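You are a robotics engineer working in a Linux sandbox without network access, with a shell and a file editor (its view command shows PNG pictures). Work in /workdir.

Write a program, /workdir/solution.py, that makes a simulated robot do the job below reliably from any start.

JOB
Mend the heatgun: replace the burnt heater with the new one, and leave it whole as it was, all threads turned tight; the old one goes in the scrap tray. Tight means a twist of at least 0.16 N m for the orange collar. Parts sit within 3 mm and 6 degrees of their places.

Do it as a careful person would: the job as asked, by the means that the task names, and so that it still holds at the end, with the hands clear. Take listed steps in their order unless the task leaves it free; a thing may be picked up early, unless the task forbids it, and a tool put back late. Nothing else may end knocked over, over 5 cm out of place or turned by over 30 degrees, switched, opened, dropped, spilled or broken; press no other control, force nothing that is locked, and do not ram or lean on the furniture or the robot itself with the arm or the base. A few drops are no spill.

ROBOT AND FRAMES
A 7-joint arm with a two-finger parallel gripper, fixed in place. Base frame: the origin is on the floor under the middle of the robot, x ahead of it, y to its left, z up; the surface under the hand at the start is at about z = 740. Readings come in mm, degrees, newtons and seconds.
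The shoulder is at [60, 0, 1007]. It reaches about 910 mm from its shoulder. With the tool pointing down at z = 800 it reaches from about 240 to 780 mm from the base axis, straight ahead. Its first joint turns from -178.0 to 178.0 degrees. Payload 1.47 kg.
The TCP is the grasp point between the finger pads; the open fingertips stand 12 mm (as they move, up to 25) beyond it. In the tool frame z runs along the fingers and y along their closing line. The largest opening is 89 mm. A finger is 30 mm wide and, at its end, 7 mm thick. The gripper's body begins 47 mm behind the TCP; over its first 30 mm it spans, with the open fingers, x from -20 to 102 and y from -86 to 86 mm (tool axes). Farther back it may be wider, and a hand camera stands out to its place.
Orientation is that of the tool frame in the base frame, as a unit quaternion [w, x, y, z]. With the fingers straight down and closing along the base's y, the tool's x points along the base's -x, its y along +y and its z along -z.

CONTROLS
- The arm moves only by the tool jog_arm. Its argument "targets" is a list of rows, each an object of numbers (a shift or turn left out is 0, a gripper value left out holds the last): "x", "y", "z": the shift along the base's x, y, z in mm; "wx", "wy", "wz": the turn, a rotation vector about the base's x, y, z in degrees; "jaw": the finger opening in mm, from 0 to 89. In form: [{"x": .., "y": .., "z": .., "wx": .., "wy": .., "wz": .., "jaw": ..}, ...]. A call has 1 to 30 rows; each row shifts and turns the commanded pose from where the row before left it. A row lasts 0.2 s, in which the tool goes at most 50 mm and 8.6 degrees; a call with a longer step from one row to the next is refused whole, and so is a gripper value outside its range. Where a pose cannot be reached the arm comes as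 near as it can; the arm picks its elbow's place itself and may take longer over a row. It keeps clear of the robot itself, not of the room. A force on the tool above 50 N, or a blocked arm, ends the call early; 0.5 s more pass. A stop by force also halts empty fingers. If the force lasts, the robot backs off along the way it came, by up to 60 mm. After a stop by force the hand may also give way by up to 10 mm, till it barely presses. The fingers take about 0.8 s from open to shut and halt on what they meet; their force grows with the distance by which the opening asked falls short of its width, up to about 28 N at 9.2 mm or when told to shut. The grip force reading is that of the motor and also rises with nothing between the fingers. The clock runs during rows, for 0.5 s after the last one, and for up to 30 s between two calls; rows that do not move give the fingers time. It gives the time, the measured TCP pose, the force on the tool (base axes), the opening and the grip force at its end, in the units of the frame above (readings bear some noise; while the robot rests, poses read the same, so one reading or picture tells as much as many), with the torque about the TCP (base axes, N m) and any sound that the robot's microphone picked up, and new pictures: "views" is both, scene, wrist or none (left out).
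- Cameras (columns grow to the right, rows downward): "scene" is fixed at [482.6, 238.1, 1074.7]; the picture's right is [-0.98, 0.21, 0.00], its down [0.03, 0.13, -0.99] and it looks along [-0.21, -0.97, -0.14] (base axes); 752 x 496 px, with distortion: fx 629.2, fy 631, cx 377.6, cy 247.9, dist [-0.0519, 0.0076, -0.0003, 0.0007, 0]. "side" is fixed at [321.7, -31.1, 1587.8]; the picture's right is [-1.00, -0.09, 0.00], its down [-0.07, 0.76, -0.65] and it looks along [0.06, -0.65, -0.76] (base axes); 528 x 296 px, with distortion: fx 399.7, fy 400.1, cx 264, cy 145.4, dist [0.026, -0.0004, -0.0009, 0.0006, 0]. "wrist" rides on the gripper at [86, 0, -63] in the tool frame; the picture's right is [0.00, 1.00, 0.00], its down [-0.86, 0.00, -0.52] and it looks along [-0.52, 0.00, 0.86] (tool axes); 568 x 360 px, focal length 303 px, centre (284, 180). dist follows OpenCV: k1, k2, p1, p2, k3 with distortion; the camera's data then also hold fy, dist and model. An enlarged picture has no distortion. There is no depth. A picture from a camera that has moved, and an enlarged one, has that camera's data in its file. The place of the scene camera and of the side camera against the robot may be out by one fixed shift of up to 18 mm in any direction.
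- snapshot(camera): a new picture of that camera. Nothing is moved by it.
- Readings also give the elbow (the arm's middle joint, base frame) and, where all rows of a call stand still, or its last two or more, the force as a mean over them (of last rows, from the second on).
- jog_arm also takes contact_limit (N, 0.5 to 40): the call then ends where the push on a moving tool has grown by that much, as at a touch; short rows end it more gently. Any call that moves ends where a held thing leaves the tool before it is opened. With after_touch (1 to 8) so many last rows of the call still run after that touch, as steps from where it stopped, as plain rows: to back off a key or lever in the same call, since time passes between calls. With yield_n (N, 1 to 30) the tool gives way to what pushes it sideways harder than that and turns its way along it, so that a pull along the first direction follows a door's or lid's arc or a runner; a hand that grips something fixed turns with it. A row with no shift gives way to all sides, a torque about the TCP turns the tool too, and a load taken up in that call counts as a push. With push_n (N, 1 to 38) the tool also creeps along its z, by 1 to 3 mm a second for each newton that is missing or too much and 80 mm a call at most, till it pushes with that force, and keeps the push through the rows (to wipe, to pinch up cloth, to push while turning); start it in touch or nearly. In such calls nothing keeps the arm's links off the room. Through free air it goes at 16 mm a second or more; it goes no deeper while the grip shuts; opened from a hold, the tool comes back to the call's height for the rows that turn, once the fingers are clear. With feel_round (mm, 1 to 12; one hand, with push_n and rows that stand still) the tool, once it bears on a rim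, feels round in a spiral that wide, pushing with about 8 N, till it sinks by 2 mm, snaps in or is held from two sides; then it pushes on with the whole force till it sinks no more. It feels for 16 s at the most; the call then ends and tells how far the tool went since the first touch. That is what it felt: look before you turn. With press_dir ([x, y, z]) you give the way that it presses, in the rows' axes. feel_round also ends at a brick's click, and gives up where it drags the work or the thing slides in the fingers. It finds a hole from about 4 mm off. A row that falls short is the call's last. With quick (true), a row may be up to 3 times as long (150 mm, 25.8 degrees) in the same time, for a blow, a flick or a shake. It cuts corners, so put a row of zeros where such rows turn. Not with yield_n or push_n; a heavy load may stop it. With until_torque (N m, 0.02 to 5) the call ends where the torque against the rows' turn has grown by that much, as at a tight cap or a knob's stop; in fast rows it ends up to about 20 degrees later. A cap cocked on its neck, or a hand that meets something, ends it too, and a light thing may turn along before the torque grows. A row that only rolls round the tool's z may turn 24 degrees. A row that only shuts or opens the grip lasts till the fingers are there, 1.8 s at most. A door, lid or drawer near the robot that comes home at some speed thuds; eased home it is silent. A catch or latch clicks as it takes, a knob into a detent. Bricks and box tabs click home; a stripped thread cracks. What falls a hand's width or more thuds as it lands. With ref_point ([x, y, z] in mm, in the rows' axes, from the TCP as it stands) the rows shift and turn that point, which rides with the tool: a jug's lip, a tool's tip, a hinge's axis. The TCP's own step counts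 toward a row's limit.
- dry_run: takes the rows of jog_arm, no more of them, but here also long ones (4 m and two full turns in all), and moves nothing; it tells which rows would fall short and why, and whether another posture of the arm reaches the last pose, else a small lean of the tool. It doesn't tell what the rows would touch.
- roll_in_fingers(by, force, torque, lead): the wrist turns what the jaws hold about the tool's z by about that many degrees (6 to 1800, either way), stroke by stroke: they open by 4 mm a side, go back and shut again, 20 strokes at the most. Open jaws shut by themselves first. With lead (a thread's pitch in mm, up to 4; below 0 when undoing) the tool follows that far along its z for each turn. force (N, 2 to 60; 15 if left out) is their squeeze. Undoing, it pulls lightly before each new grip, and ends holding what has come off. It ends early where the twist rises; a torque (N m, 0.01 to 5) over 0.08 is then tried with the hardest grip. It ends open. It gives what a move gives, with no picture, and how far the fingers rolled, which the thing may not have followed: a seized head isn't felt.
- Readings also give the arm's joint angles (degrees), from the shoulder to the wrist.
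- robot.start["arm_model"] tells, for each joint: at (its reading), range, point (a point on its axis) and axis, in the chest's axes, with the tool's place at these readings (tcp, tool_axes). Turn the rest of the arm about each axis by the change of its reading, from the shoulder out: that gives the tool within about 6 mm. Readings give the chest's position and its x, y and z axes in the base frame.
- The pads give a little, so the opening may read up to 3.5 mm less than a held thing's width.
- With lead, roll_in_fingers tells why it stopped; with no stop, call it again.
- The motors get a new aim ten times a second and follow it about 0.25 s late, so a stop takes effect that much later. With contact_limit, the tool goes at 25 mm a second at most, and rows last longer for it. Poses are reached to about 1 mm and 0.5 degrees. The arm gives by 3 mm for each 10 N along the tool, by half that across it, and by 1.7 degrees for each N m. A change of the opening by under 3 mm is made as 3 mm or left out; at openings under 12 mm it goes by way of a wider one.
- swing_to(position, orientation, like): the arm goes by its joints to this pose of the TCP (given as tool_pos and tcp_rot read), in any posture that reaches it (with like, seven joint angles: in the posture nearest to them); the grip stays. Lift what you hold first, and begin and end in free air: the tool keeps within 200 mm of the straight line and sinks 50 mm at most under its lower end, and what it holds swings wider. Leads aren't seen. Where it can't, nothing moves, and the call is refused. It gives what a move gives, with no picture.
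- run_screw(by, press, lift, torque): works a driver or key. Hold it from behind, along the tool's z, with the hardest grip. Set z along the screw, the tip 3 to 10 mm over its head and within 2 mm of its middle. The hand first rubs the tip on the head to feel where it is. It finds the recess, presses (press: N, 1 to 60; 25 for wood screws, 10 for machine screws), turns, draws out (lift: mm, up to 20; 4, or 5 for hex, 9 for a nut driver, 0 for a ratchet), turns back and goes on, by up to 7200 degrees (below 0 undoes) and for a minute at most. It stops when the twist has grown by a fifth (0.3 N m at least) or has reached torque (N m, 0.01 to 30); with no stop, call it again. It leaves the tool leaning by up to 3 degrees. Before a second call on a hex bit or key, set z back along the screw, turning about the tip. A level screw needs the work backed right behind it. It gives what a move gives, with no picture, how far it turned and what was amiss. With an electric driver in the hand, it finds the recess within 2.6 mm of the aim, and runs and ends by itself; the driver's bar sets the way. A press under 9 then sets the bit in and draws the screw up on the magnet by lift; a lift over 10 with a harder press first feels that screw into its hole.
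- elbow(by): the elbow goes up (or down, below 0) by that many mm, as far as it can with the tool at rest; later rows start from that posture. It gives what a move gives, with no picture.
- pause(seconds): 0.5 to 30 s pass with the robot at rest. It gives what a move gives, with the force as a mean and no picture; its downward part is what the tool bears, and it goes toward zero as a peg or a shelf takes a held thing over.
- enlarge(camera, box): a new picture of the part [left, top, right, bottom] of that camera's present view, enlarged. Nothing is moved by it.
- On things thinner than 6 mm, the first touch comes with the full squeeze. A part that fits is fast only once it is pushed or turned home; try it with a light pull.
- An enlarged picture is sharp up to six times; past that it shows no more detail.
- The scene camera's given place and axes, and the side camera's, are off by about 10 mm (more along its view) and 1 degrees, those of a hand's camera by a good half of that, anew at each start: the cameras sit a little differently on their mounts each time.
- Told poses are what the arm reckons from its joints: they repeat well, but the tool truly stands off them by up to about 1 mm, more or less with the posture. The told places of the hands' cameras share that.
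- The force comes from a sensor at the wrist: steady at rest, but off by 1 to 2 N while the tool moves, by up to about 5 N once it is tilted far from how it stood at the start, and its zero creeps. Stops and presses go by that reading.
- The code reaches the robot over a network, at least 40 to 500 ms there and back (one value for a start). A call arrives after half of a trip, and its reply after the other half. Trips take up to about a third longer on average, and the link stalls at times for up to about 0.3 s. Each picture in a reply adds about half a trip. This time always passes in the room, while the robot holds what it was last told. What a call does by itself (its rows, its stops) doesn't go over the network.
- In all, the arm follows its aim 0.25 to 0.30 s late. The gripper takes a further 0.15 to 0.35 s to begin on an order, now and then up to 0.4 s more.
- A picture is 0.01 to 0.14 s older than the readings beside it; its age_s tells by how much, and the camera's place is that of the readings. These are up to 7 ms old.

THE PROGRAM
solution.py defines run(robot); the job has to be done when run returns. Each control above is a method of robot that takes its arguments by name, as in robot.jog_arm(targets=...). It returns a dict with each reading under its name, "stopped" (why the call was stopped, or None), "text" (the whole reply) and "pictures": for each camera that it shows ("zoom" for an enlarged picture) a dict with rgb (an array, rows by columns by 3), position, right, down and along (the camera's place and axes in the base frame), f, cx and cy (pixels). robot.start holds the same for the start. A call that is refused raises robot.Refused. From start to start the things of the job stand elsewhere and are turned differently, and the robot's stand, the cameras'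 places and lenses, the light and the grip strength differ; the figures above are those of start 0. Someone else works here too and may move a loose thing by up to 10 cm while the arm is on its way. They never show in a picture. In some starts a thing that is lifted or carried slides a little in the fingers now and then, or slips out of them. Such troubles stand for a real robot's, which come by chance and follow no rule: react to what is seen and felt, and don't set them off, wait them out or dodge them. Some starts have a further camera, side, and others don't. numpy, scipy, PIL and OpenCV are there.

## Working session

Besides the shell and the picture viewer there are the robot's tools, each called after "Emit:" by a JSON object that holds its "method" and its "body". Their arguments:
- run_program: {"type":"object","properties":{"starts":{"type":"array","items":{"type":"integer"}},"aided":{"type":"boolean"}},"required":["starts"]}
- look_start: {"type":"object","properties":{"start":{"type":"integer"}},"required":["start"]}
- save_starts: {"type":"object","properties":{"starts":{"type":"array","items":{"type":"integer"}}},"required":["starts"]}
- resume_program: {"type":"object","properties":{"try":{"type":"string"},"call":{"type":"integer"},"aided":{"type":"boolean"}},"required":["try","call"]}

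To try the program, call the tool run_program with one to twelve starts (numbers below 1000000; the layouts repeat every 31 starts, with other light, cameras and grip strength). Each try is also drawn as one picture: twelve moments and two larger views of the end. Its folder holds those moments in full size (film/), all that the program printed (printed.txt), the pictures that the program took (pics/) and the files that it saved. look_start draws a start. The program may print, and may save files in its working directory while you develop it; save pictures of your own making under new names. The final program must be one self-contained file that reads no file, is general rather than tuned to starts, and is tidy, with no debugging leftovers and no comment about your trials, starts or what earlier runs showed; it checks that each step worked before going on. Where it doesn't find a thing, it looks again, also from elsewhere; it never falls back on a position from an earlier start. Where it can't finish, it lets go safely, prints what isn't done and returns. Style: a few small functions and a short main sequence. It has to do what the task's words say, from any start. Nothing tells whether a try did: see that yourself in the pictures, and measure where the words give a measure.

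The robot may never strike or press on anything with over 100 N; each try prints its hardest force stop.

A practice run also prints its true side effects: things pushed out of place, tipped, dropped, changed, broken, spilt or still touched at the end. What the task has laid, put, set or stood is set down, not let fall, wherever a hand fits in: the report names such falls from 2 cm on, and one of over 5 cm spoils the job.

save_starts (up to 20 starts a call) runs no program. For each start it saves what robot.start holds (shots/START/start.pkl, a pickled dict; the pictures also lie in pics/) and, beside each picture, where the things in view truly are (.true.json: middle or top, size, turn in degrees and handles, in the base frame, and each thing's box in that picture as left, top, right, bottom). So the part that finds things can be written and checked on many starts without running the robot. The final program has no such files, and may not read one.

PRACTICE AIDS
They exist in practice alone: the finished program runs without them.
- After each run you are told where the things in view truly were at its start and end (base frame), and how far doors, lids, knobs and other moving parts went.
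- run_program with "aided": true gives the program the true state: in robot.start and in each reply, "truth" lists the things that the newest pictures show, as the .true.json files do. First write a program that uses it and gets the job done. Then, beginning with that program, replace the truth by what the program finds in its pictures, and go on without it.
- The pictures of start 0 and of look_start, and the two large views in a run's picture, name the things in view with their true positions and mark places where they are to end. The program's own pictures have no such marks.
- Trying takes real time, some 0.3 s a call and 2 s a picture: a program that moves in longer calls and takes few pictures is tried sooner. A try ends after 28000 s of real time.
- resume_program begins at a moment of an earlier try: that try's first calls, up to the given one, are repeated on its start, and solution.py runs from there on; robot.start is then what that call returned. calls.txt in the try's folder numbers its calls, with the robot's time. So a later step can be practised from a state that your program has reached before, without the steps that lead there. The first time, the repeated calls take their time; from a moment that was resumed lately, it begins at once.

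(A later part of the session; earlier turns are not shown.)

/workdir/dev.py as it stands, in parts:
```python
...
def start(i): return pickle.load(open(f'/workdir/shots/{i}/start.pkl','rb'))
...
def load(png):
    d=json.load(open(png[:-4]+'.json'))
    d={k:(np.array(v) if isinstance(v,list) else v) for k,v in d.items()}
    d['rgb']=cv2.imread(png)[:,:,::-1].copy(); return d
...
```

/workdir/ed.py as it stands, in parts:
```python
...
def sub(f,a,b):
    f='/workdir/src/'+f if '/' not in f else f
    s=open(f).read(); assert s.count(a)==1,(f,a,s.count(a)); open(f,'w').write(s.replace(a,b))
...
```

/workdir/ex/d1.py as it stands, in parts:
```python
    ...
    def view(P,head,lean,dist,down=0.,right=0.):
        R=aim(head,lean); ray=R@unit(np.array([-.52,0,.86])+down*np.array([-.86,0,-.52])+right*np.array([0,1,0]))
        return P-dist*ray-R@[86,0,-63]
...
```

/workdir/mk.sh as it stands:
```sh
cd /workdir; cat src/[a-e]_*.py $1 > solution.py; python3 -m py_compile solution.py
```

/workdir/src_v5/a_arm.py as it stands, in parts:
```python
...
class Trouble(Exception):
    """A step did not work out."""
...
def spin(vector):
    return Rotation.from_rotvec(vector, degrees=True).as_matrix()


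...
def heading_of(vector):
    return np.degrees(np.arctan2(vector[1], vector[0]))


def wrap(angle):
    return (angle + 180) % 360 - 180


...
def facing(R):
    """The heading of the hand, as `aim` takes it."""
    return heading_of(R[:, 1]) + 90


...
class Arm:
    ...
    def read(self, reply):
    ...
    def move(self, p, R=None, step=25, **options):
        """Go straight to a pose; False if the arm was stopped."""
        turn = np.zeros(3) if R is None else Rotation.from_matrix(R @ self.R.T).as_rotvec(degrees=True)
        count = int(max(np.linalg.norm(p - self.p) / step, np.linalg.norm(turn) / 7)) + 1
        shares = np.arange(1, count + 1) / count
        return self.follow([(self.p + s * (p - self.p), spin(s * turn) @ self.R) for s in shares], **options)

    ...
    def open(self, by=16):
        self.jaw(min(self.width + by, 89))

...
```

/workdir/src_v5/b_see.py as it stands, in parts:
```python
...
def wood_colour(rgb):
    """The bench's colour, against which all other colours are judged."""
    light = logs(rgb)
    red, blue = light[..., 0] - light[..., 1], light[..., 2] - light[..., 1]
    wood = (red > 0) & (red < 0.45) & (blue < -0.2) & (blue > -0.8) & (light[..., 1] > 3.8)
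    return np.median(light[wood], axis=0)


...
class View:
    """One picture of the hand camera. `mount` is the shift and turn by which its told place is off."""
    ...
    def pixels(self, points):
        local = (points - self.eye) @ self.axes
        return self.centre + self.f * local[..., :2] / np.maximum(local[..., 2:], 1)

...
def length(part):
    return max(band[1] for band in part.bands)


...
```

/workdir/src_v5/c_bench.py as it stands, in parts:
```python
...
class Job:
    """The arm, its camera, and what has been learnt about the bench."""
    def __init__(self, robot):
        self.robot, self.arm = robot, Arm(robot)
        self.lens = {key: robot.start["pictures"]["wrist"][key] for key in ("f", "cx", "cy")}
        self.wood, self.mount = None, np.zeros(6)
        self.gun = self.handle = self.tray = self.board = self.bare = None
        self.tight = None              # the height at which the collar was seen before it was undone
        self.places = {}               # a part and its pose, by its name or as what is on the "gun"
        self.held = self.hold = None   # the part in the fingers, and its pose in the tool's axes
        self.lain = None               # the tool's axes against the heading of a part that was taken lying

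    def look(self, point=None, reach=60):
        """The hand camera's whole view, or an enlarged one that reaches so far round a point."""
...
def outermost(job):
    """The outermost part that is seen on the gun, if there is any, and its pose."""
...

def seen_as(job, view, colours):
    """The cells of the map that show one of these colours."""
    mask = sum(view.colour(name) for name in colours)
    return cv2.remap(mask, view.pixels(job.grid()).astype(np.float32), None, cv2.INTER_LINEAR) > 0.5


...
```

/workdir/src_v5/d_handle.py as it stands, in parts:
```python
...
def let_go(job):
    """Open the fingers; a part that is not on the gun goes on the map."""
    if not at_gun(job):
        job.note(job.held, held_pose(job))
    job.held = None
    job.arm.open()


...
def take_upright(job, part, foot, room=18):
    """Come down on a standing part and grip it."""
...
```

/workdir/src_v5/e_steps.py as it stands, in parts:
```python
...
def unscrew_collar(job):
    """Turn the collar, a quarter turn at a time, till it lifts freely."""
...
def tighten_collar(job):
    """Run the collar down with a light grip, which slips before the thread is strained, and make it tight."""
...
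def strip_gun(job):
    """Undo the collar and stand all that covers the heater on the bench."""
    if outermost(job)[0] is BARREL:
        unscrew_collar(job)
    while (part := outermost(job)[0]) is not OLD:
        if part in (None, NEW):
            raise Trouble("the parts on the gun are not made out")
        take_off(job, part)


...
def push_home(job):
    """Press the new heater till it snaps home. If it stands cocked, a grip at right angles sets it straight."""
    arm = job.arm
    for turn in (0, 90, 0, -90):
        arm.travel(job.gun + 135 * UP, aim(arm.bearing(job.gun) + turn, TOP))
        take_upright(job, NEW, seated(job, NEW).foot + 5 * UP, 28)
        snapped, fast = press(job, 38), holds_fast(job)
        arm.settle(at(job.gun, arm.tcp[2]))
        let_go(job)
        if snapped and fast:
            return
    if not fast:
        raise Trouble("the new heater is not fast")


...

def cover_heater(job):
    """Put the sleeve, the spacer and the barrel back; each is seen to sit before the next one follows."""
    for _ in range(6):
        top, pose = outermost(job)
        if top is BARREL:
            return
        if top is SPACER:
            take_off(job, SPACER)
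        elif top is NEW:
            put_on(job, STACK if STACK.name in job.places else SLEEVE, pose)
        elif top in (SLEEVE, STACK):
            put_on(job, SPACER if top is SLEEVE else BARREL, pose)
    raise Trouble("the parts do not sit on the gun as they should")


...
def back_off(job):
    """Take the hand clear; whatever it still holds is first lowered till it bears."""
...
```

```bash
cd /workdir && cat > solution.py <<'EOF'
def run(robot):
    pass
EOF
python3 - <<'EOF'
import cv2,numpy as np,glob,re
ims=[]
for d in ('043_start4030','043_start4032','057_start4043','058_start4058'):
    row=[]
    import json
    for f in sorted(glob.glob('/workdir/runs/%s/pics/*_zoom.json'%d)):
        j=json.load(open(f)); 
        row.append((f,j))
    g={'043_start4030':(380,-508),'043_start4032':(40,628),'057_start4043':(140,628),'058_start4058':(140,628)}[d]
    out=[]
    for f,j in row:
        eye=np.array(j['position']); A=np.column_stack([j['right'],j['down'],j['along']])
        if abs(eye[2]-1040)<12 and np.linalg.norm(eye[:2]-g)<90 or eye[2]<1030 and A[2,2]>-0.9 and np.linalg.norm(eye[:2]-g)<200 and eye[2]>990:
            im=cv2.imread(f.replace('.json','.png'))
            s=np.linspace(-25,25,120); X,Y=np.meshgrid(s,-s); P=np.dstack([X+g[0],Y+g[1],0*X+928.]); L=(P-eye)@A
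            px=(np.array([j['cx'],j['cy']])+j['f']*L[...,:2]/L[...,2:]).astype(np.float32)
            w=cv2.remap(im,px,None,cv2.INTER_LINEAR); cv2.putText(w,f[-13:-10],(2,12),0,.4,(0,255,0)); out.append(w)
    out=(out[:3]+out[-5:]); out+= [np.zeros((120,120,3),np.uint8)]*(8-len(out)); ims.append(np.hstack(out))
cv2.imwrite('/workdir/v/m2.png',np.vstack(ims))
EOF
```

```text
(no output)
```

Emit:
{"method": "resume_program", "body": {"try": "057_start4043", "call": 131}}

```text
start 4043: the program ran to its end; ended at 259 s after 0 calls; force stops 0; side effects: none; picture: runs/064_start4043/film.png
truly, at the start (base frame, mm): steel barrel middle [140.0, 628.0, 878.0], turned 0.0 degrees; heater middle [255.0, 559.0, 753.0], turned -175.0 degrees; orange collar middle [140.0, 628.0, 829.0], turned 0.0 degrees; gun scrap top [450.0, 597.0, 744.0], turned -36.0 degrees
truly, at the end (base frame, mm): steel barrel middle [140.0, 627.0, 878.0], turned 12.0 degrees; heater middle [255.0, 559.0, 753.0], turned -175.0 degrees; orange collar middle [140.0, 628.0, 835.0], turned 96.0 degrees; gun scrap top [450.0, 597.0, 744.0], turned -36.0 degrees; leaflet middle [160.0, 930.0, 873.0], turned -6.0 degrees; scrap tray middle [450.0, 597.0, 755.0], turned -36.0 degrees
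```

Emit:
{"method": "resume_program", "body": {"try": "057_start4043", "call": 395}}

```text
start 4043: the program ran to its end; ended at 659 s after 0 calls; force stops 0; side effects: none; picture: runs/065_start4043/film.png
truly, at the start (base frame, mm): steel barrel middle [140.0, 628.0, 878.0], turned 0.0 degrees; heater middle [255.0, 559.0, 753.0], turned -175.0 degrees; orange collar middle [140.0, 628.0, 829.0], turned 0.0 degrees; gun scrap top [450.0, 597.0, 744.0], turned -36.0 degrees
truly, at the end (base frame, mm): blue spacer middle [140.0, 627.0, 890.0], turned 10.0 degrees; steel barrel middle [140.0, 627.0, 878.0], turned 10.0 degrees; heater middle [140.0, 628.0, 856.0], turned -71.0 degrees; orange collar middle [140.0, 628.0, 835.0], turned 82.0 degrees; burnt heater middle [444.0, 597.0, 757.0], turned -34.0 degrees; gun scrap top [451.0, 597.0, 744.0], turned -36.0 degrees; leaflet middle [160.0, 930.0, 873.0], turned -6.0 degrees; scrap tray middle [451.0, 597.0, 755.0], turned -36.0 degrees
```

View /workdir/v/m2.png

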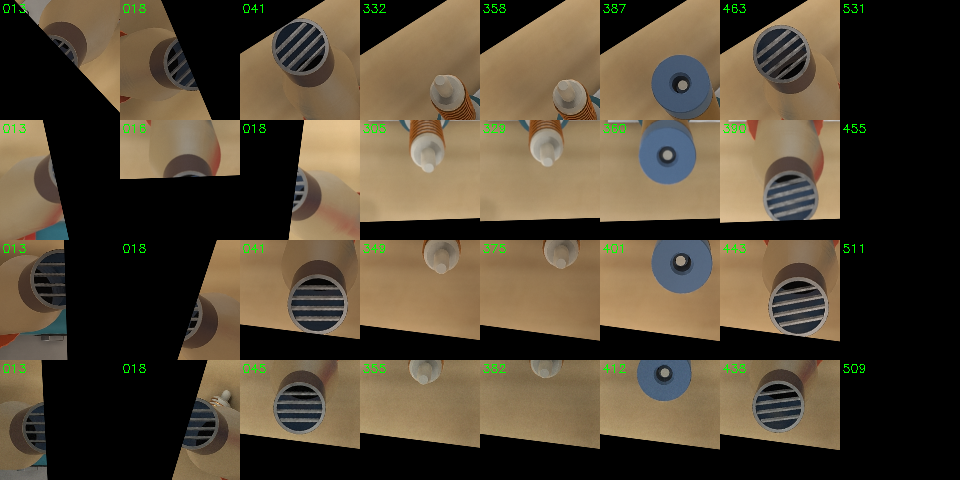

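```bash
cd /workdir && python3 - <<'EOF'
import cv2,numpy as np,glob,re
ims=[]
for d in ('057_start4043','058_start4058','058_start4061','057_start4051'):
    L=[l for l in open('runs/%s/out.txt'%d) if re.search(r'fit\d+ #\d+ <genexpr> collar s0\.[3-9]',l)]
    ims.append([cv2.resize(cv2.imread('runs/%s/%s.jpg'%(d,l.split()[0])),(340,216)) for l in (L[0],L[1],L[-1])])
cv2.imwrite('v/m3.png',np.vstack([np.hstack(r) for r in ims]))
EOF
```

```text
(no output)
```

View /workdir/v/m3.png

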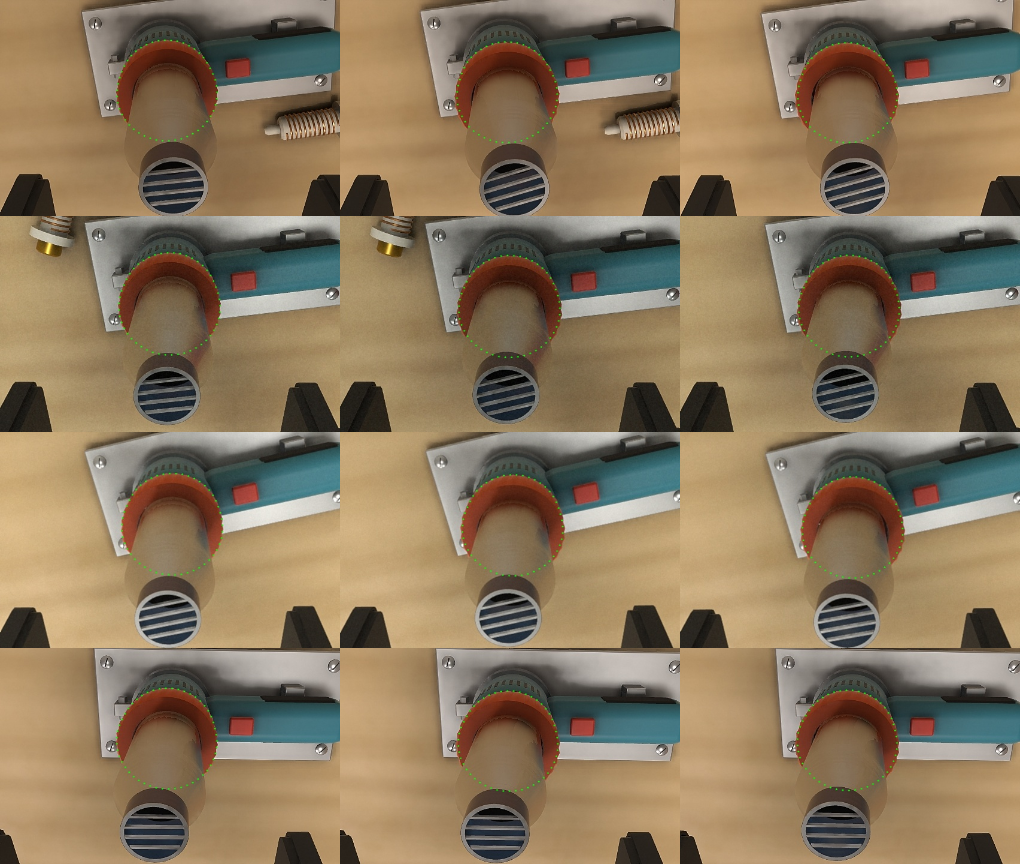

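```bash
cd /workdir && sh mk.sh && cat > t29.py <<'EOF'
import json,cv2,numpy as np,glob,re
from solution import *
true=dict(zip(range(4042,4066),[2,10,7,-2,1,5,1,3,0,0,3,1,2,2,-1,0,7,3,1,-1,-2,-2,3,0]))
def bars(view,gun,r):
    steps=np.linspace(-r,r,49)
    points=np.dstack([*np.meshgrid(steps,steps),np.zeros((49,49))])+gun+length(BARREL)*UP
    dy,dx=np.gradient(cv2.remap(view.light,view.pixels(points).astype(np.float32),None,cv2.INTER_LINEAR))
    z=((dx+1j*dy)**2)
    return np.degrees(np.angle(-z.sum()))/2, abs(z.sum())/abs(z).sum()
for d in sorted(glob.glob('runs/05[78]*')):
    T=open(d+'/out.txt').read(); m=re.search(r'gun \[(.*?)\] mount \[(.*?)\] handle (\S+)',T)
    gun,mount=np.array(m[1].split(),float),np.array(m[2].split(),float)
    vs=[]
    for f in sorted(glob.glob(d+'/pics/*_zoom.json')):
        j=json.load(open(f)); A=np.column_stack([j['right'],j['down'],j['along']]); R=A@CAMERA_AXES.T; tcp=np.array(j['position'])-R@CAMERA
        if np.linalg.norm(tcp-gun-135*UP)<4 and abs(wrap(facing(R)-heading_of(gun-[60,0,0])))<10: vs.append((f,j))
    o=[]
    for f,j in (vs[0],vs[-1]):
        j['rgb']=cv2.imread(f.replace('.json','.png'))[:,:,::-1].copy(); v=View(j,np.zeros(3),mount); o.append([bars(v,gun,r) for r in (4.5,6)])
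    s=int(d[-4:]); w=lambda a:wrap(2*a)/2
    print(s,true[s],' | '.join('%5.1f q%.2f/%.2f vs handle %.1f'%(w(o[1][k][0]-o[0][k][0]),o[0][k][1],o[1][k][1],w(o[0][k][0]-float(m[3]))) for k in (0,1)))
EOF
python3 t29.py
```

```text
4042 2   2.0 q0.98/0.98 vs handle -1.2 |   2.0 q0.99/0.98 vs handle -0.9
4043 10  10.9 q0.98/0.97 vs handle -1.5 |  11.1 q0.98/0.97 vs handle -1.4
4044 7   5.4 q0.95/0.93 vs handle 0.0 |   7.9 q0.95/0.94 vs handle -0.3
4045 -2  -0.9 q0.96/0.94 vs handle -1.7 |  -1.8 q0.96/0.96 vs handle -1.3
4046 1   1.6 q0.98/0.98 vs handle -1.7 |   1.1 q0.98/0.98 vs handle -1.2
4047 5   4.8 q0.98/0.97 vs handle -1.2 |   4.5 q0.98/0.98 vs handle -0.9
4048 1   0.9 q0.99/0.99 vs handle -1.9 |   1.0 q0.99/0.99 vs handle -1.9
4049 3   2.3 q0.96/0.97 vs handle -0.9 |   1.7 q0.96/0.95 vs handle -0.5
4050 0  -0.6 q0.95/0.94 vs handle -2.7 |  -0.5 q0.96/0.95 vs handle -1.8
4051 0  -0.6 q0.98/0.98 vs handle -1.8 |  -0.6 q0.98/0.98 vs handle -0.7
4052 3   3.6 q0.97/0.97 vs handle -1.5 |   3.7 q0.97/0.97 vs handle -1.4
4053 1   0.1 q0.95/0.96 vs handle 0.3 |   1.7 q0.96/0.95 vs handle -1.2
4054 2   1.8 q0.97/0.97 vs handle -1.0 |   1.8 q0.98/0.98 vs handle -1.0
4055 2   1.7 q0.98/0.97 vs handle -2.5 |   1.4 q0.98/0.97 vs handle -1.2
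4056 -1  -0.7 q0.95/0.93 vs handle -1.4 |  -1.4 q0.95/0.94 vs handle -1.2
4057 0  -0.1 q0.96/0.95 vs handle -4.1 |   0.5 q0.97/0.96 vs handle -2.9
4058 7   7.3 q0.97/0.95 vs handle -2.0 |   7.6 q0.96/0.92 vs handle -1.6
4059 3   3.4 q0.98/0.97 vs handle -1.7 |   3.2 q0.97/0.96 vs handle -1.4
4060 1   1.7 q0.98/0.97 vs handle 0.2 |   0.2 q0.93/0.95 vs handle 1.2
4061 -1  -1.5 q0.96/0.96 vs handle -1.4 |  -1.2 q0.97/0.98 vs handle -1.3
4062 -2  -1.6 q0.97/0.97 vs handle -2.6 |  -1.7 q0.97/0.97 vs handle -1.7
4063 -2  -1.7 q0.97/0.97 vs handle -0.8 |  -1.6 q0.97/0.89 vs handle -0.6
4064 3   2.2 q0.99/0.98 vs handle -0.5 |   2.6 q0.98/0.97 vs handle -0.7
4065 0  -3.8 q0.97/0.94 vs handle -1.1 |  -2.3 q0.97/0.95 vs handle -1.1
```

```bash
cd /workdir && python3 - <<'EOF'
import sys; sys.path.insert(0,'/workdir')
from ed import *
sub('c_bench.py','''        self.tight = None              # the height at which the collar was seen before it was undone
''','''        self.tight = self.bars = None  # the collar's height and the grille's heading before the gun was opened
''')
sub('c_bench.py','''def seen_as(job, view, colours):''','''def grille(job):
    """The heading of the bars in the barrel's nozzle, as seen from above the gun."""
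    top, steps = job.gun + length(BARREL) * UP, np.linspace(-6, 6, 49)
    view = job.look(top, 35)
    pixels = view.pixels(top + np.stack(np.meshgrid(steps, steps), axis=-1) @ FLAT)
    dy, dx = np.gradient(cv2.remap(view.light, pixels.astype(np.float32), None, cv2.INTER_LINEAR))
    return np.angle(-np.sum((dx + 1j * dy) ** 2), deg=True) / 2


def seen_as(job, view, colours):''')
sub('e_steps.py','''    if outermost(job)[0] is BARREL:
        unscrew_collar(job)
''','''    part = outermost(job)[0]
    if job.bars is None:
        job.bars = grille(job)
    if part is BARREL:
        unscrew_collar(job)
''')
sub('e_steps.py','''def cover_heater(job):''','''def turn_barrel_back(job):
    """Turn the loose barrel, which the collar may have dragged along, till its grille stands as it did."""
    arm = job.arm
    for _ in range(6):
        off = wrap(2 * (job.bars - grille(job))) / 2
        if abs(off) < 2.5:
            return
        take_upright(job, BARREL, job.gun)
        arm.move(arm.p, spin(np.clip(off, -30, 30) * UP) @ arm.R)
        let_go(job)
        if outermost(job)[0] is not BARREL:
            raise Trouble("the barrel no longer sits on the gun")
    print("Not done: turn the barrel's grille back as it stood.")


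def cover_heater(job):''')
sub('e_steps.py','''        if top is BARREL:
            return
''','''        if top is BARREL:
            return turn_barrel_back(job)
''')
EOF
grep "  gun" runs/057_start4043/out.txt | cut -c1-100
cat > ex/p8.py <<'EOF'

def run(robot):
    import re
    np.set_printoptions(precision=1,suppress=True,linewidth=200)
    class R:
        def __init__(s,r):
            s.r=r; s.start=dict(r.start); s.start['stopped']=None; s.start.setdefault('arm_model',dict(point=[[0,0,0],[60,0,0]])); s.Refused=r.Refused
            s.start['pictures']=r.snapshot(camera='wrist')['pictures']
        def __getattr__(s,n): return getattr(s.r,n)
    job=Job(R(robot)); arm=job.arm; job.gun=np.array([GUN]); job.mount=np.array([MOUNT]); job.wood=wood_colour(job.robot.start['pictures']['wrist']['rgb'])
    global grille
    g0=grille
    def grille(job):
        r=g0(job); print('bars %.1f'%r,end='; '); return r
    for job.bars in (-1,70,-1):
        print('\nwant',job.bars,end=': '); cover_heater(job)
    job.tight=819.5; tighten_collar(job); back_off(job)
EOF
python3 - <<'EOF'
import re
m=re.search(r'gun \[(.*?)\] mount \[(.*?)\]',open('/workdir/runs/057_start4043/out.txt').read())
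s=open('/workdir/ex/p8.py').read().replace('GUN]',','.join(m[1].split())+']').replace('MOUNT]',','.join(m[2].split())+']')
open('/workdir/ex/p8.py','w').write(s)
EOF
sh mk.sh ex/p8.py
```

```text
  gun [141.  627.5 828. ] mount [-7.2  2.5 11.3  0.2  0.2 -0. ] handle 1 tray [449.1 599.4]
```

Emit:
{"method": "resume_program", "body": {"try": "057_start4043", "call": 395}}

```text
start 4043: the program ran to its end; ended at 932 s after 145 calls; force stops 0; side effects: none; picture: runs/066_start4043/film.png
truly, at the start (base frame, mm): steel barrel middle [140.0, 628.0, 878.0], turned 0.0 degrees; heater middle [255.0, 559.0, 753.0], turned -175.0 degrees; orange collar middle [140.0, 628.0, 829.0], turned 0.0 degrees; gun scrap top [450.0, 597.0, 744.0], turned -36.0 degrees
truly, at the end (base frame, mm): steel barrel middle [141.0, 627.0, 878.0], turned -1.0 degrees; orange collar middle [140.0, 628.0, 829.0], turned 82.0 degrees; burnt heater middle [444.0, 597.0, 757.0], turned -34.0 degrees; gun scrap top [451.0, 597.0, 744.0], turned -36.0 degrees; scrap tray middle [451.0, 597.0, 755.0], turned -36.0 degrees

want -1: bars 11.2; bars -3.2; 
want 70: bars -3.6; bars 27.0; bars 54.3; bars 70.6; 
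want -1: bars 70.4; bars 40.9; bars 14.8; bars -2.3; The collar is tight: 1.03 N m.
```

```bash
cd /workdir && python3 - <<'EOF'
import sys; sys.path.insert(0,'/workdir')
from ed import *
sub('e_steps.py','''        if snapped and fast:
            return
''','''        if snapped and fast:
            return print("The new heater has snapped home.")
''')
EOF
rm -rf src_v6 && cp -r src src_v6 && sh mk.sh && cp solution.py final_v2.py && awk 'length>120' solution.py; grep -c "harness\|truth" solution.py; wc -l solution.py
```

```text
0
1291 solution.py
```

Emit:
{"method": "run_program", "body": {"starts": [5022,5023,5024,5025,5026,5027,5028,5029,5030,5031,5032,5033]}}

```text
start 5022: the program ran to its end; ended at 895 s after 463 calls; force stops 0; side effects: none; picture: runs/067_start5022/film.png
truly, at the start (base frame, mm): steel barrel middle [380.0, -508.0, 878.0], turned -135.0 degrees; heater middle [323.0, -722.0, 753.0], turned -21.0 degrees; orange collar middle [380.0, -508.0, 829.0], turned -135.0 degrees; gun scrap top [120.0, -673.0, 744.0], turned 126.0 degrees
truly, at the end (base frame, mm): steel barrel middle [380.0, -508.0, 878.0], turned -136.0 degrees; heater middle [380.0, -508.0, 856.0], turned 97.0 degrees; orange collar middle [380.0, -508.0, 829.0], turned -49.0 degrees; burnt heater middle [121.0, -662.0, 757.0], turned 176.0 degrees; gun scrap top [120.0, -673.0, 744.0], turned 126.0 degrees; scrap tray middle [120.0, -673.0, 755.0], turned 126.0 degrees
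Trouble: the part slipped out of the fingers.
The new heater has snapped home.
The collar is tight: 1.00 N m.
The heatgun is mended.

start 5023: the program ran to its end; ended at 773 s after 472 calls; force stops 0; side effects: none; picture: runs/067_start5023/film.png
truly, at the start (base frame, mm): steel barrel middle [380.0, -578.0, 878.0], turned -135.0 degrees; heater middle [260.0, -794.0, 753.0], turned 26.0 degrees; orange collar middle [380.0, -578.0, 829.0], turned -135.0 degrees; gun scrap top [168.0, -625.0, 744.0], turned -144.0 degrees
truly, at the end (base frame, mm): steel barrel middle [380.0, -579.0, 878.0], turned -136.0 degrees; heater middle [381.0, -579.0, 856.0], turned 97.0 degrees; orange collar middle [380.0, -578.0, 829.0], turned -57.0 degrees; burnt heater middle [163.0, -620.0, 757.0], turned -162.0 degrees; gun scrap top [168.0, -625.0, 744.0], turned -144.0 degrees; scrap tray middle [168.0, -625.0, 755.0], turned -144.0 degrees; leaflet middle [601.0, -681.0, 873.0], turned -152.0 degrees
The new heater has snapped home.
The collar is tight: 1.11 N m.
The heatgun is mended.

start 5024: the program ran to its end; ended at 763 s after 424 calls; force stops 0; side effects: none; picture: runs/067_start5024/film.png
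truly, at the start (base frame, mm): steel barrel middle [40.0, 628.0, 878.0], turned 0.0 degrees; heater middle [254.0, 727.0, 753.0], turned -79.0 degrees; orange collar middle [40.0, 628.0, 829.0], turned 0.0 degrees; gun scrap top [218.0, 506.0, 744.0], turned -35.0 degrees; scrap tray middle [218.0, 506.0, 755.0], turned -35.0 degrees
truly, at the end (base frame, mm): steel barrel middle [40.0, 627.0, 878.0], turned -1.0 degrees; heater middle [40.0, 628.0, 857.0], turned -87.0 degrees; orange collar middle [40.0, 628.0, 829.0], turned 48.0 degrees; burnt heater middle [207.0, 501.0, 757.0], turned -31.0 degrees; gun scrap top [218.0, 506.0, 744.0], turned -35.0 degrees; scrap tray middle [218.0, 506.0, 755.0], turned -35.0 degrees
The new heater has snapped home.
The collar is tight: 0.56 N m.
The heatgun is mended.

start 5025: the program ran to its end; ended at 760 s after 441 calls; force stops 0; side effects: none; picture: runs/067_start5025/film.png
truly, at the start (base frame, mm): steel barrel middle [508.0, 451.0, 878.0], turned -45.0 degrees; heater middle [819.0, 288.0, 753.0], turned 75.0 degrees; orange collar middle [508.0, 451.0, 829.0], turned -45.0 degrees; gun scrap top [613.0, 227.0, 744.0], turned -82.0 degrees; scrap tray middle [613.0, 227.0, 755.0], turned -82.0 degrees
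truly, at the end (base frame, mm): steel barrel middle [508.0, 452.0, 878.0], turned -45.0 degrees; heater middle [508.0, 451.0, 856.0], turned -156.0 degrees; orange collar middle [508.0, 451.0, 829.0], turned 40.0 degrees; burnt heater middle [603.0, 227.0, 757.0], turned -67.0 degrees; gun scrap top [614.0, 228.0, 744.0], turned -81.0 degrees; scrap tray middle [614.0, 228.0, 755.0], turned -81.0 degrees; leaflet middle [670.0, 612.0, 873.0], turned -48.0 degrees
The new heater has snapped home.
The collar is tight: 0.42 N m.
The heatgun is mended.

start 5026: the program ran to its end; ended at 771 s after 436 calls; force stops 0; side effects: none; picture: runs/067_start5026/film.png
truly, at the start (base frame, mm): steel barrel middle [678.0, -140.0, 878.0], turned -90.0 degrees; heater middle [769.0, -403.0, 753.0], turned 46.0 degrees; orange collar middle [678.0, -140.0, 829.0], turned -90.0 degrees; gun scrap top [553.0, -369.0, 744.0], turned -104.0 degrees
truly, at the end (base frame, mm): steel barrel middle [677.0, -141.0, 878.0], turned -92.0 degrees; heater middle [678.0, -140.0, 856.0], turned 146.0 degrees; orange collar middle [678.0, -140.0, 829.0], turned -2.0 degrees; burnt heater middle [551.0, -365.0, 757.0], turned -131.0 degrees; gun scrap top [553.0, -369.0, 744.0], turned -104.0 degrees; scrap tray middle [553.0, -369.0, 755.0], turned -104.0 degrees; leaflet middle [946.0, -43.0, 873.0], turned -107.0 degrees
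The new heater has snapped home.
The collar is tight: 0.79 N m.
The heatgun is mended.

start 5027: the program ran to its end; ended at 1020 s after 646 calls; force stops 0; side effects: none; picture: runs/067_start5027/film.png
truly, at the start (base frame, mm): steel barrel middle [90.0, 628.0, 878.0], turned 0.0 degrees; heater middle [431.0, 753.0, 753.0], turned -154.0 degrees; orange collar middle [90.0, 628.0, 829.0], turned 0.0 degrees; gun scrap top [412.0, 619.0, 744.0], turned -5.0 degrees; scrap tray middle [412.0, 619.0, 755.0], turned -5.0 degrees
truly, at the end (base frame, mm): steel barrel middle [91.0, 628.0, 878.0], turned 1.0 degrees; heater middle [90.0, 628.0, 856.0], turned -101.0 degrees; orange collar middle [90.0, 628.0, 829.0], turned 6.0 degrees; burnt heater middle [408.0, 613.0, 757.0], turned -30.0 degrees; gun scrap top [412.0, 619.0, 744.0], turned -5.0 degrees; scrap tray middle [412.0, 619.0, 755.0], turned -5.0 degrees
The new heater has snapped home.
The collar is tight: 0.36 N m.
The heatgun is mended.

start 5028: the program ran to its end; ended at 772 s after 434 calls; force stops 0; side effects: none; picture: runs/067_start5028/film.png
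truly, at the start (base frame, mm): blue spacer middle [90.0, 628.0, 890.0], turned 0.0 degrees; steel barrel middle [90.0, 628.0, 878.0], turned 0.0 degrees; heater middle [330.0, 649.0, 753.0], turned -129.0 degrees; orange collar middle [90.0, 628.0, 829.0], turned 0.0 degrees; gun scrap top [259.0, 471.0, 744.0], turned 29.0 degrees; scrap tray middle [259.0, 471.0, 755.0], turned 29.0 degrees
truly, at the end (base frame, mm): steel barrel middle [90.0, 629.0, 878.0], turned 0.0 degrees; heater middle [90.0, 628.0, 856.0], turned -118.0 degrees; orange collar middle [90.0, 628.0, 829.0], turned 134.0 degrees; burnt heater middle [256.0, 466.0, 757.0], turned -4.0 degrees; gun scrap top [259.0, 471.0, 744.0], turned 29.0 degrees; scrap tray middle [259.0, 471.0, 755.0], turned 29.0 degrees; leaflet middle [99.0, 878.0, 873.0], turned -11.0 degrees
The new heater has snapped home.
The collar is tight: 0.54 N m.
The heatgun is mended.

start 5029: the program ran to its end; ended at 731 s after 440 calls; force stops 0; side effects: none; picture: runs/067_start5029/film.png
truly, at the start (base frame, mm): steel barrel middle [508.0, 451.0, 878.0], turned -45.0 degrees; heater middle [704.0, 417.0, 753.0], turned 173.0 degrees; orange collar middle [508.0, 451.0, 829.0], turned -45.0 degrees; gun scrap top [648.0, 228.0, 744.0], turned -22.0 degrees
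truly, at the end (base frame, mm): steel barrel middle [508.0, 452.0, 878.0], turned -44.0 degrees; heater middle [508.0, 451.0, 856.0], turned -159.0 degrees; orange collar middle [508.0, 451.0, 829.0], turned 43.0 degrees; burnt heater middle [638.0, 221.0, 757.0], turned -68.0 degrees; gun scrap top [648.0, 228.0, 744.0], turned -22.0 degrees; scrap tray middle [648.0, 228.0, 755.0], turned -22.0 degrees
The new heater has snapped home.
The collar is tight: 0.58 N m.
The heatgun is mended.

start 5030: the program ran to its end; ended at 870 s after 460 calls; force stops 1, the hardest at 50 N; side effects: none; picture: runs/067_start5030/film.png
truly, at the start (base frame, mm): steel barrel middle [310.0, -578.0, 878.0], turned -135.0 degrees; heater middle [353.0, -531.0, 756.0], turned -5.0 degrees; orange collar middle [310.0, -578.0, 829.0], turned -135.0 degrees; gun scrap top [420.0, -647.0, 744.0], turned -139.0 degrees
truly, at the end (base frame, mm): steel barrel middle [310.0, -579.0, 878.0], turned -143.0 degrees; heater middle [311.0, -580.0, 856.0], turned 123.0 degrees; orange collar middle [310.0, -578.0, 829.0], turned -38.0 degrees; burnt heater middle [431.0, -634.0, 757.0], turned 143.0 degrees; gun scrap top [420.0, -647.0, 744.0], turned -139.0 degrees; scrap tray middle [420.0, -647.0, 755.0], turned -139.0 degrees
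The new heater has snapped home.
The collar is tight: 0.66 N m.
The heatgun is mended.

start 5031: the program ran to its end; ended at 721 s after 435 calls; force stops 0; side effects: none; picture: runs/067_start5031/film.png
truly, at the start (base frame, mm): steel barrel middle [190.0, 628.0, 878.0], turned 0.0 degrees; heater middle [308.0, 711.0, 753.0], turned -6.0 degrees; orange collar middle [190.0, 628.0, 829.0], turned 0.0 degrees; gun scrap top [423.0, 551.0, 744.0], turned 29.0 degrees; scrap tray middle [423.0, 551.0, 755.0], turned 29.0 degrees
truly, at the end (base frame, mm): steel barrel middle [190.0, 627.0, 878.0], turned 0.0 degrees; heater middle [190.0, 628.0, 856.0], turned -80.0 degrees; orange collar middle [190.0, 628.0, 829.0], turned -2.0 degrees; burnt heater middle [418.0, 546.0, 757.0], turned 16.0 degrees; gun scrap top [423.0, 551.0, 744.0], turned 29.0 degrees; scrap tray middle [423.0, 551.0, 755.0], turned 29.0 degrees
The new heater has snapped home.
The collar is tight: 0.74 N m.
The heatgun is mended.

start 5032: the program ran to its end; ended at 791 s after 442 calls; force stops 0; side effects: none; picture: runs/067_start5032/film.png
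truly, at the start (base frame, mm): steel barrel middle [190.0, 628.0, 878.0], turned 0.0 degrees; heater middle [377.0, 728.0, 753.0], turned -95.0 degrees; orange collar middle [190.0, 628.0, 829.0], turned 0.0 degrees; gun scrap top [458.0, 544.0, 744.0], turned 138.0 degrees
truly, at the end (base frame, mm): steel barrel middle [190.0, 628.0, 878.0], turned -1.0 degrees; heater middle [190.0, 628.0, 856.0], turned -108.0 degrees; orange collar middle [190.0, 628.0, 829.0], turned 89.0 degrees; burnt heater middle [455.0, 543.0, 757.0], turned -34.0 degrees; gun scrap top [458.0, 545.0, 744.0], turned 138.0 degrees; scrap tray middle [458.0, 545.0, 755.0], turned 138.0 degrees
The new heater has snapped home.
The collar is tight: 0.37 N m.
The heatgun is mended.

start 5033: the program ran to its end; ended at 769 s after 442 calls; force stops 0; side effects: none; picture: runs/067_start5033/film.png
truly, at the start (base frame, mm): steel barrel middle [508.0, 451.0, 878.0], turned -45.0 degrees; heater middle [687.0, 415.0, 753.0], turned -105.0 degrees; orange collar middle [508.0, 451.0, 829.0], turned -45.0 degrees; gun scrap top [629.0, 233.0, 744.0], turned 73.0 degrees
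truly, at the end (base frame, mm): steel barrel middle [508.0, 452.0, 878.0], turned -43.0 degrees; heater middle [508.0, 451.0, 856.0], turned -109.0 degrees; orange collar middle [508.0, 451.0, 829.0], turned 48.0 degrees; burnt heater middle [631.0, 238.0, 757.0], turned -66.0 degrees; gun scrap top [629.0, 233.0, 744.0], turned 73.0 degrees; scrap tray middle [629.0, 233.0, 755.0], turned 73.0 degrees
The new heater has snapped home.
The collar is tight: 1.04 N m.
The heatgun is mended.
```

```bash
cd /workdir && cmp solution.py final_v2.py && echo same && ls runs | tail -15 && ls runs/067_start5030 && cat runs/067_start5030/printed.txt | tail -20; wc -l src/*
```

```text
same
064_start4043
065_start4043
066_start4043
067_start5022
067_start5023
067_start5024
067_start5025
067_start5026
067_start5027
067_start5028
067_start5029
067_start5030
067_start5031
067_start5032
067_start5033
calls.txt
film
film.png
pics
printed.txt
solution.py
The new heater has snapped home.
The collar is tight: 0.66 N m.
The heatgun is mended.
  192 src/a_arm.py
  212 src/b_see.py
  302 src/c_bench.py
  266 src/d_handle.py
  319 src/e_steps.py
 1291 total
```

View /workdir/runs/067_start5030/film.png

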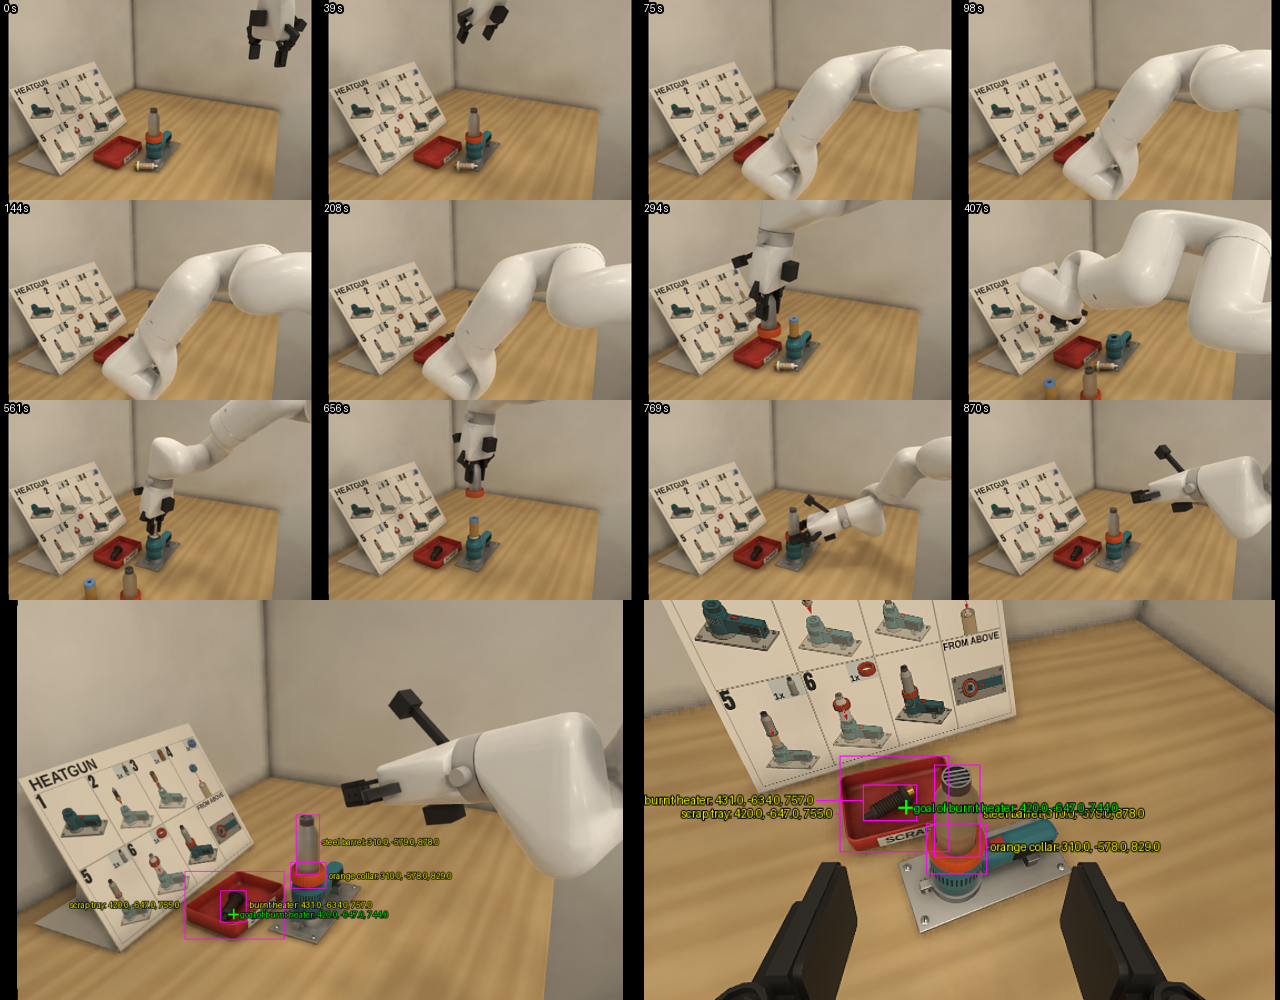

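```bash
cd /workdir && head -5 runs/067_start5030/calls.txt | cut -c1-250; wc -l runs/067_start5030/calls.txt; grep -n -i -E "stop|force" runs/067_start5030/calls.txt | cut -c1-220 | tail -40
```

```text
1 1.1 s jog_arm
2 2.7 s jog_arm
3 5.6 s swing_to
4 5.9 s snapshot
5 6.5 s enlarge
459 runs/067_start5030/calls.txt
```

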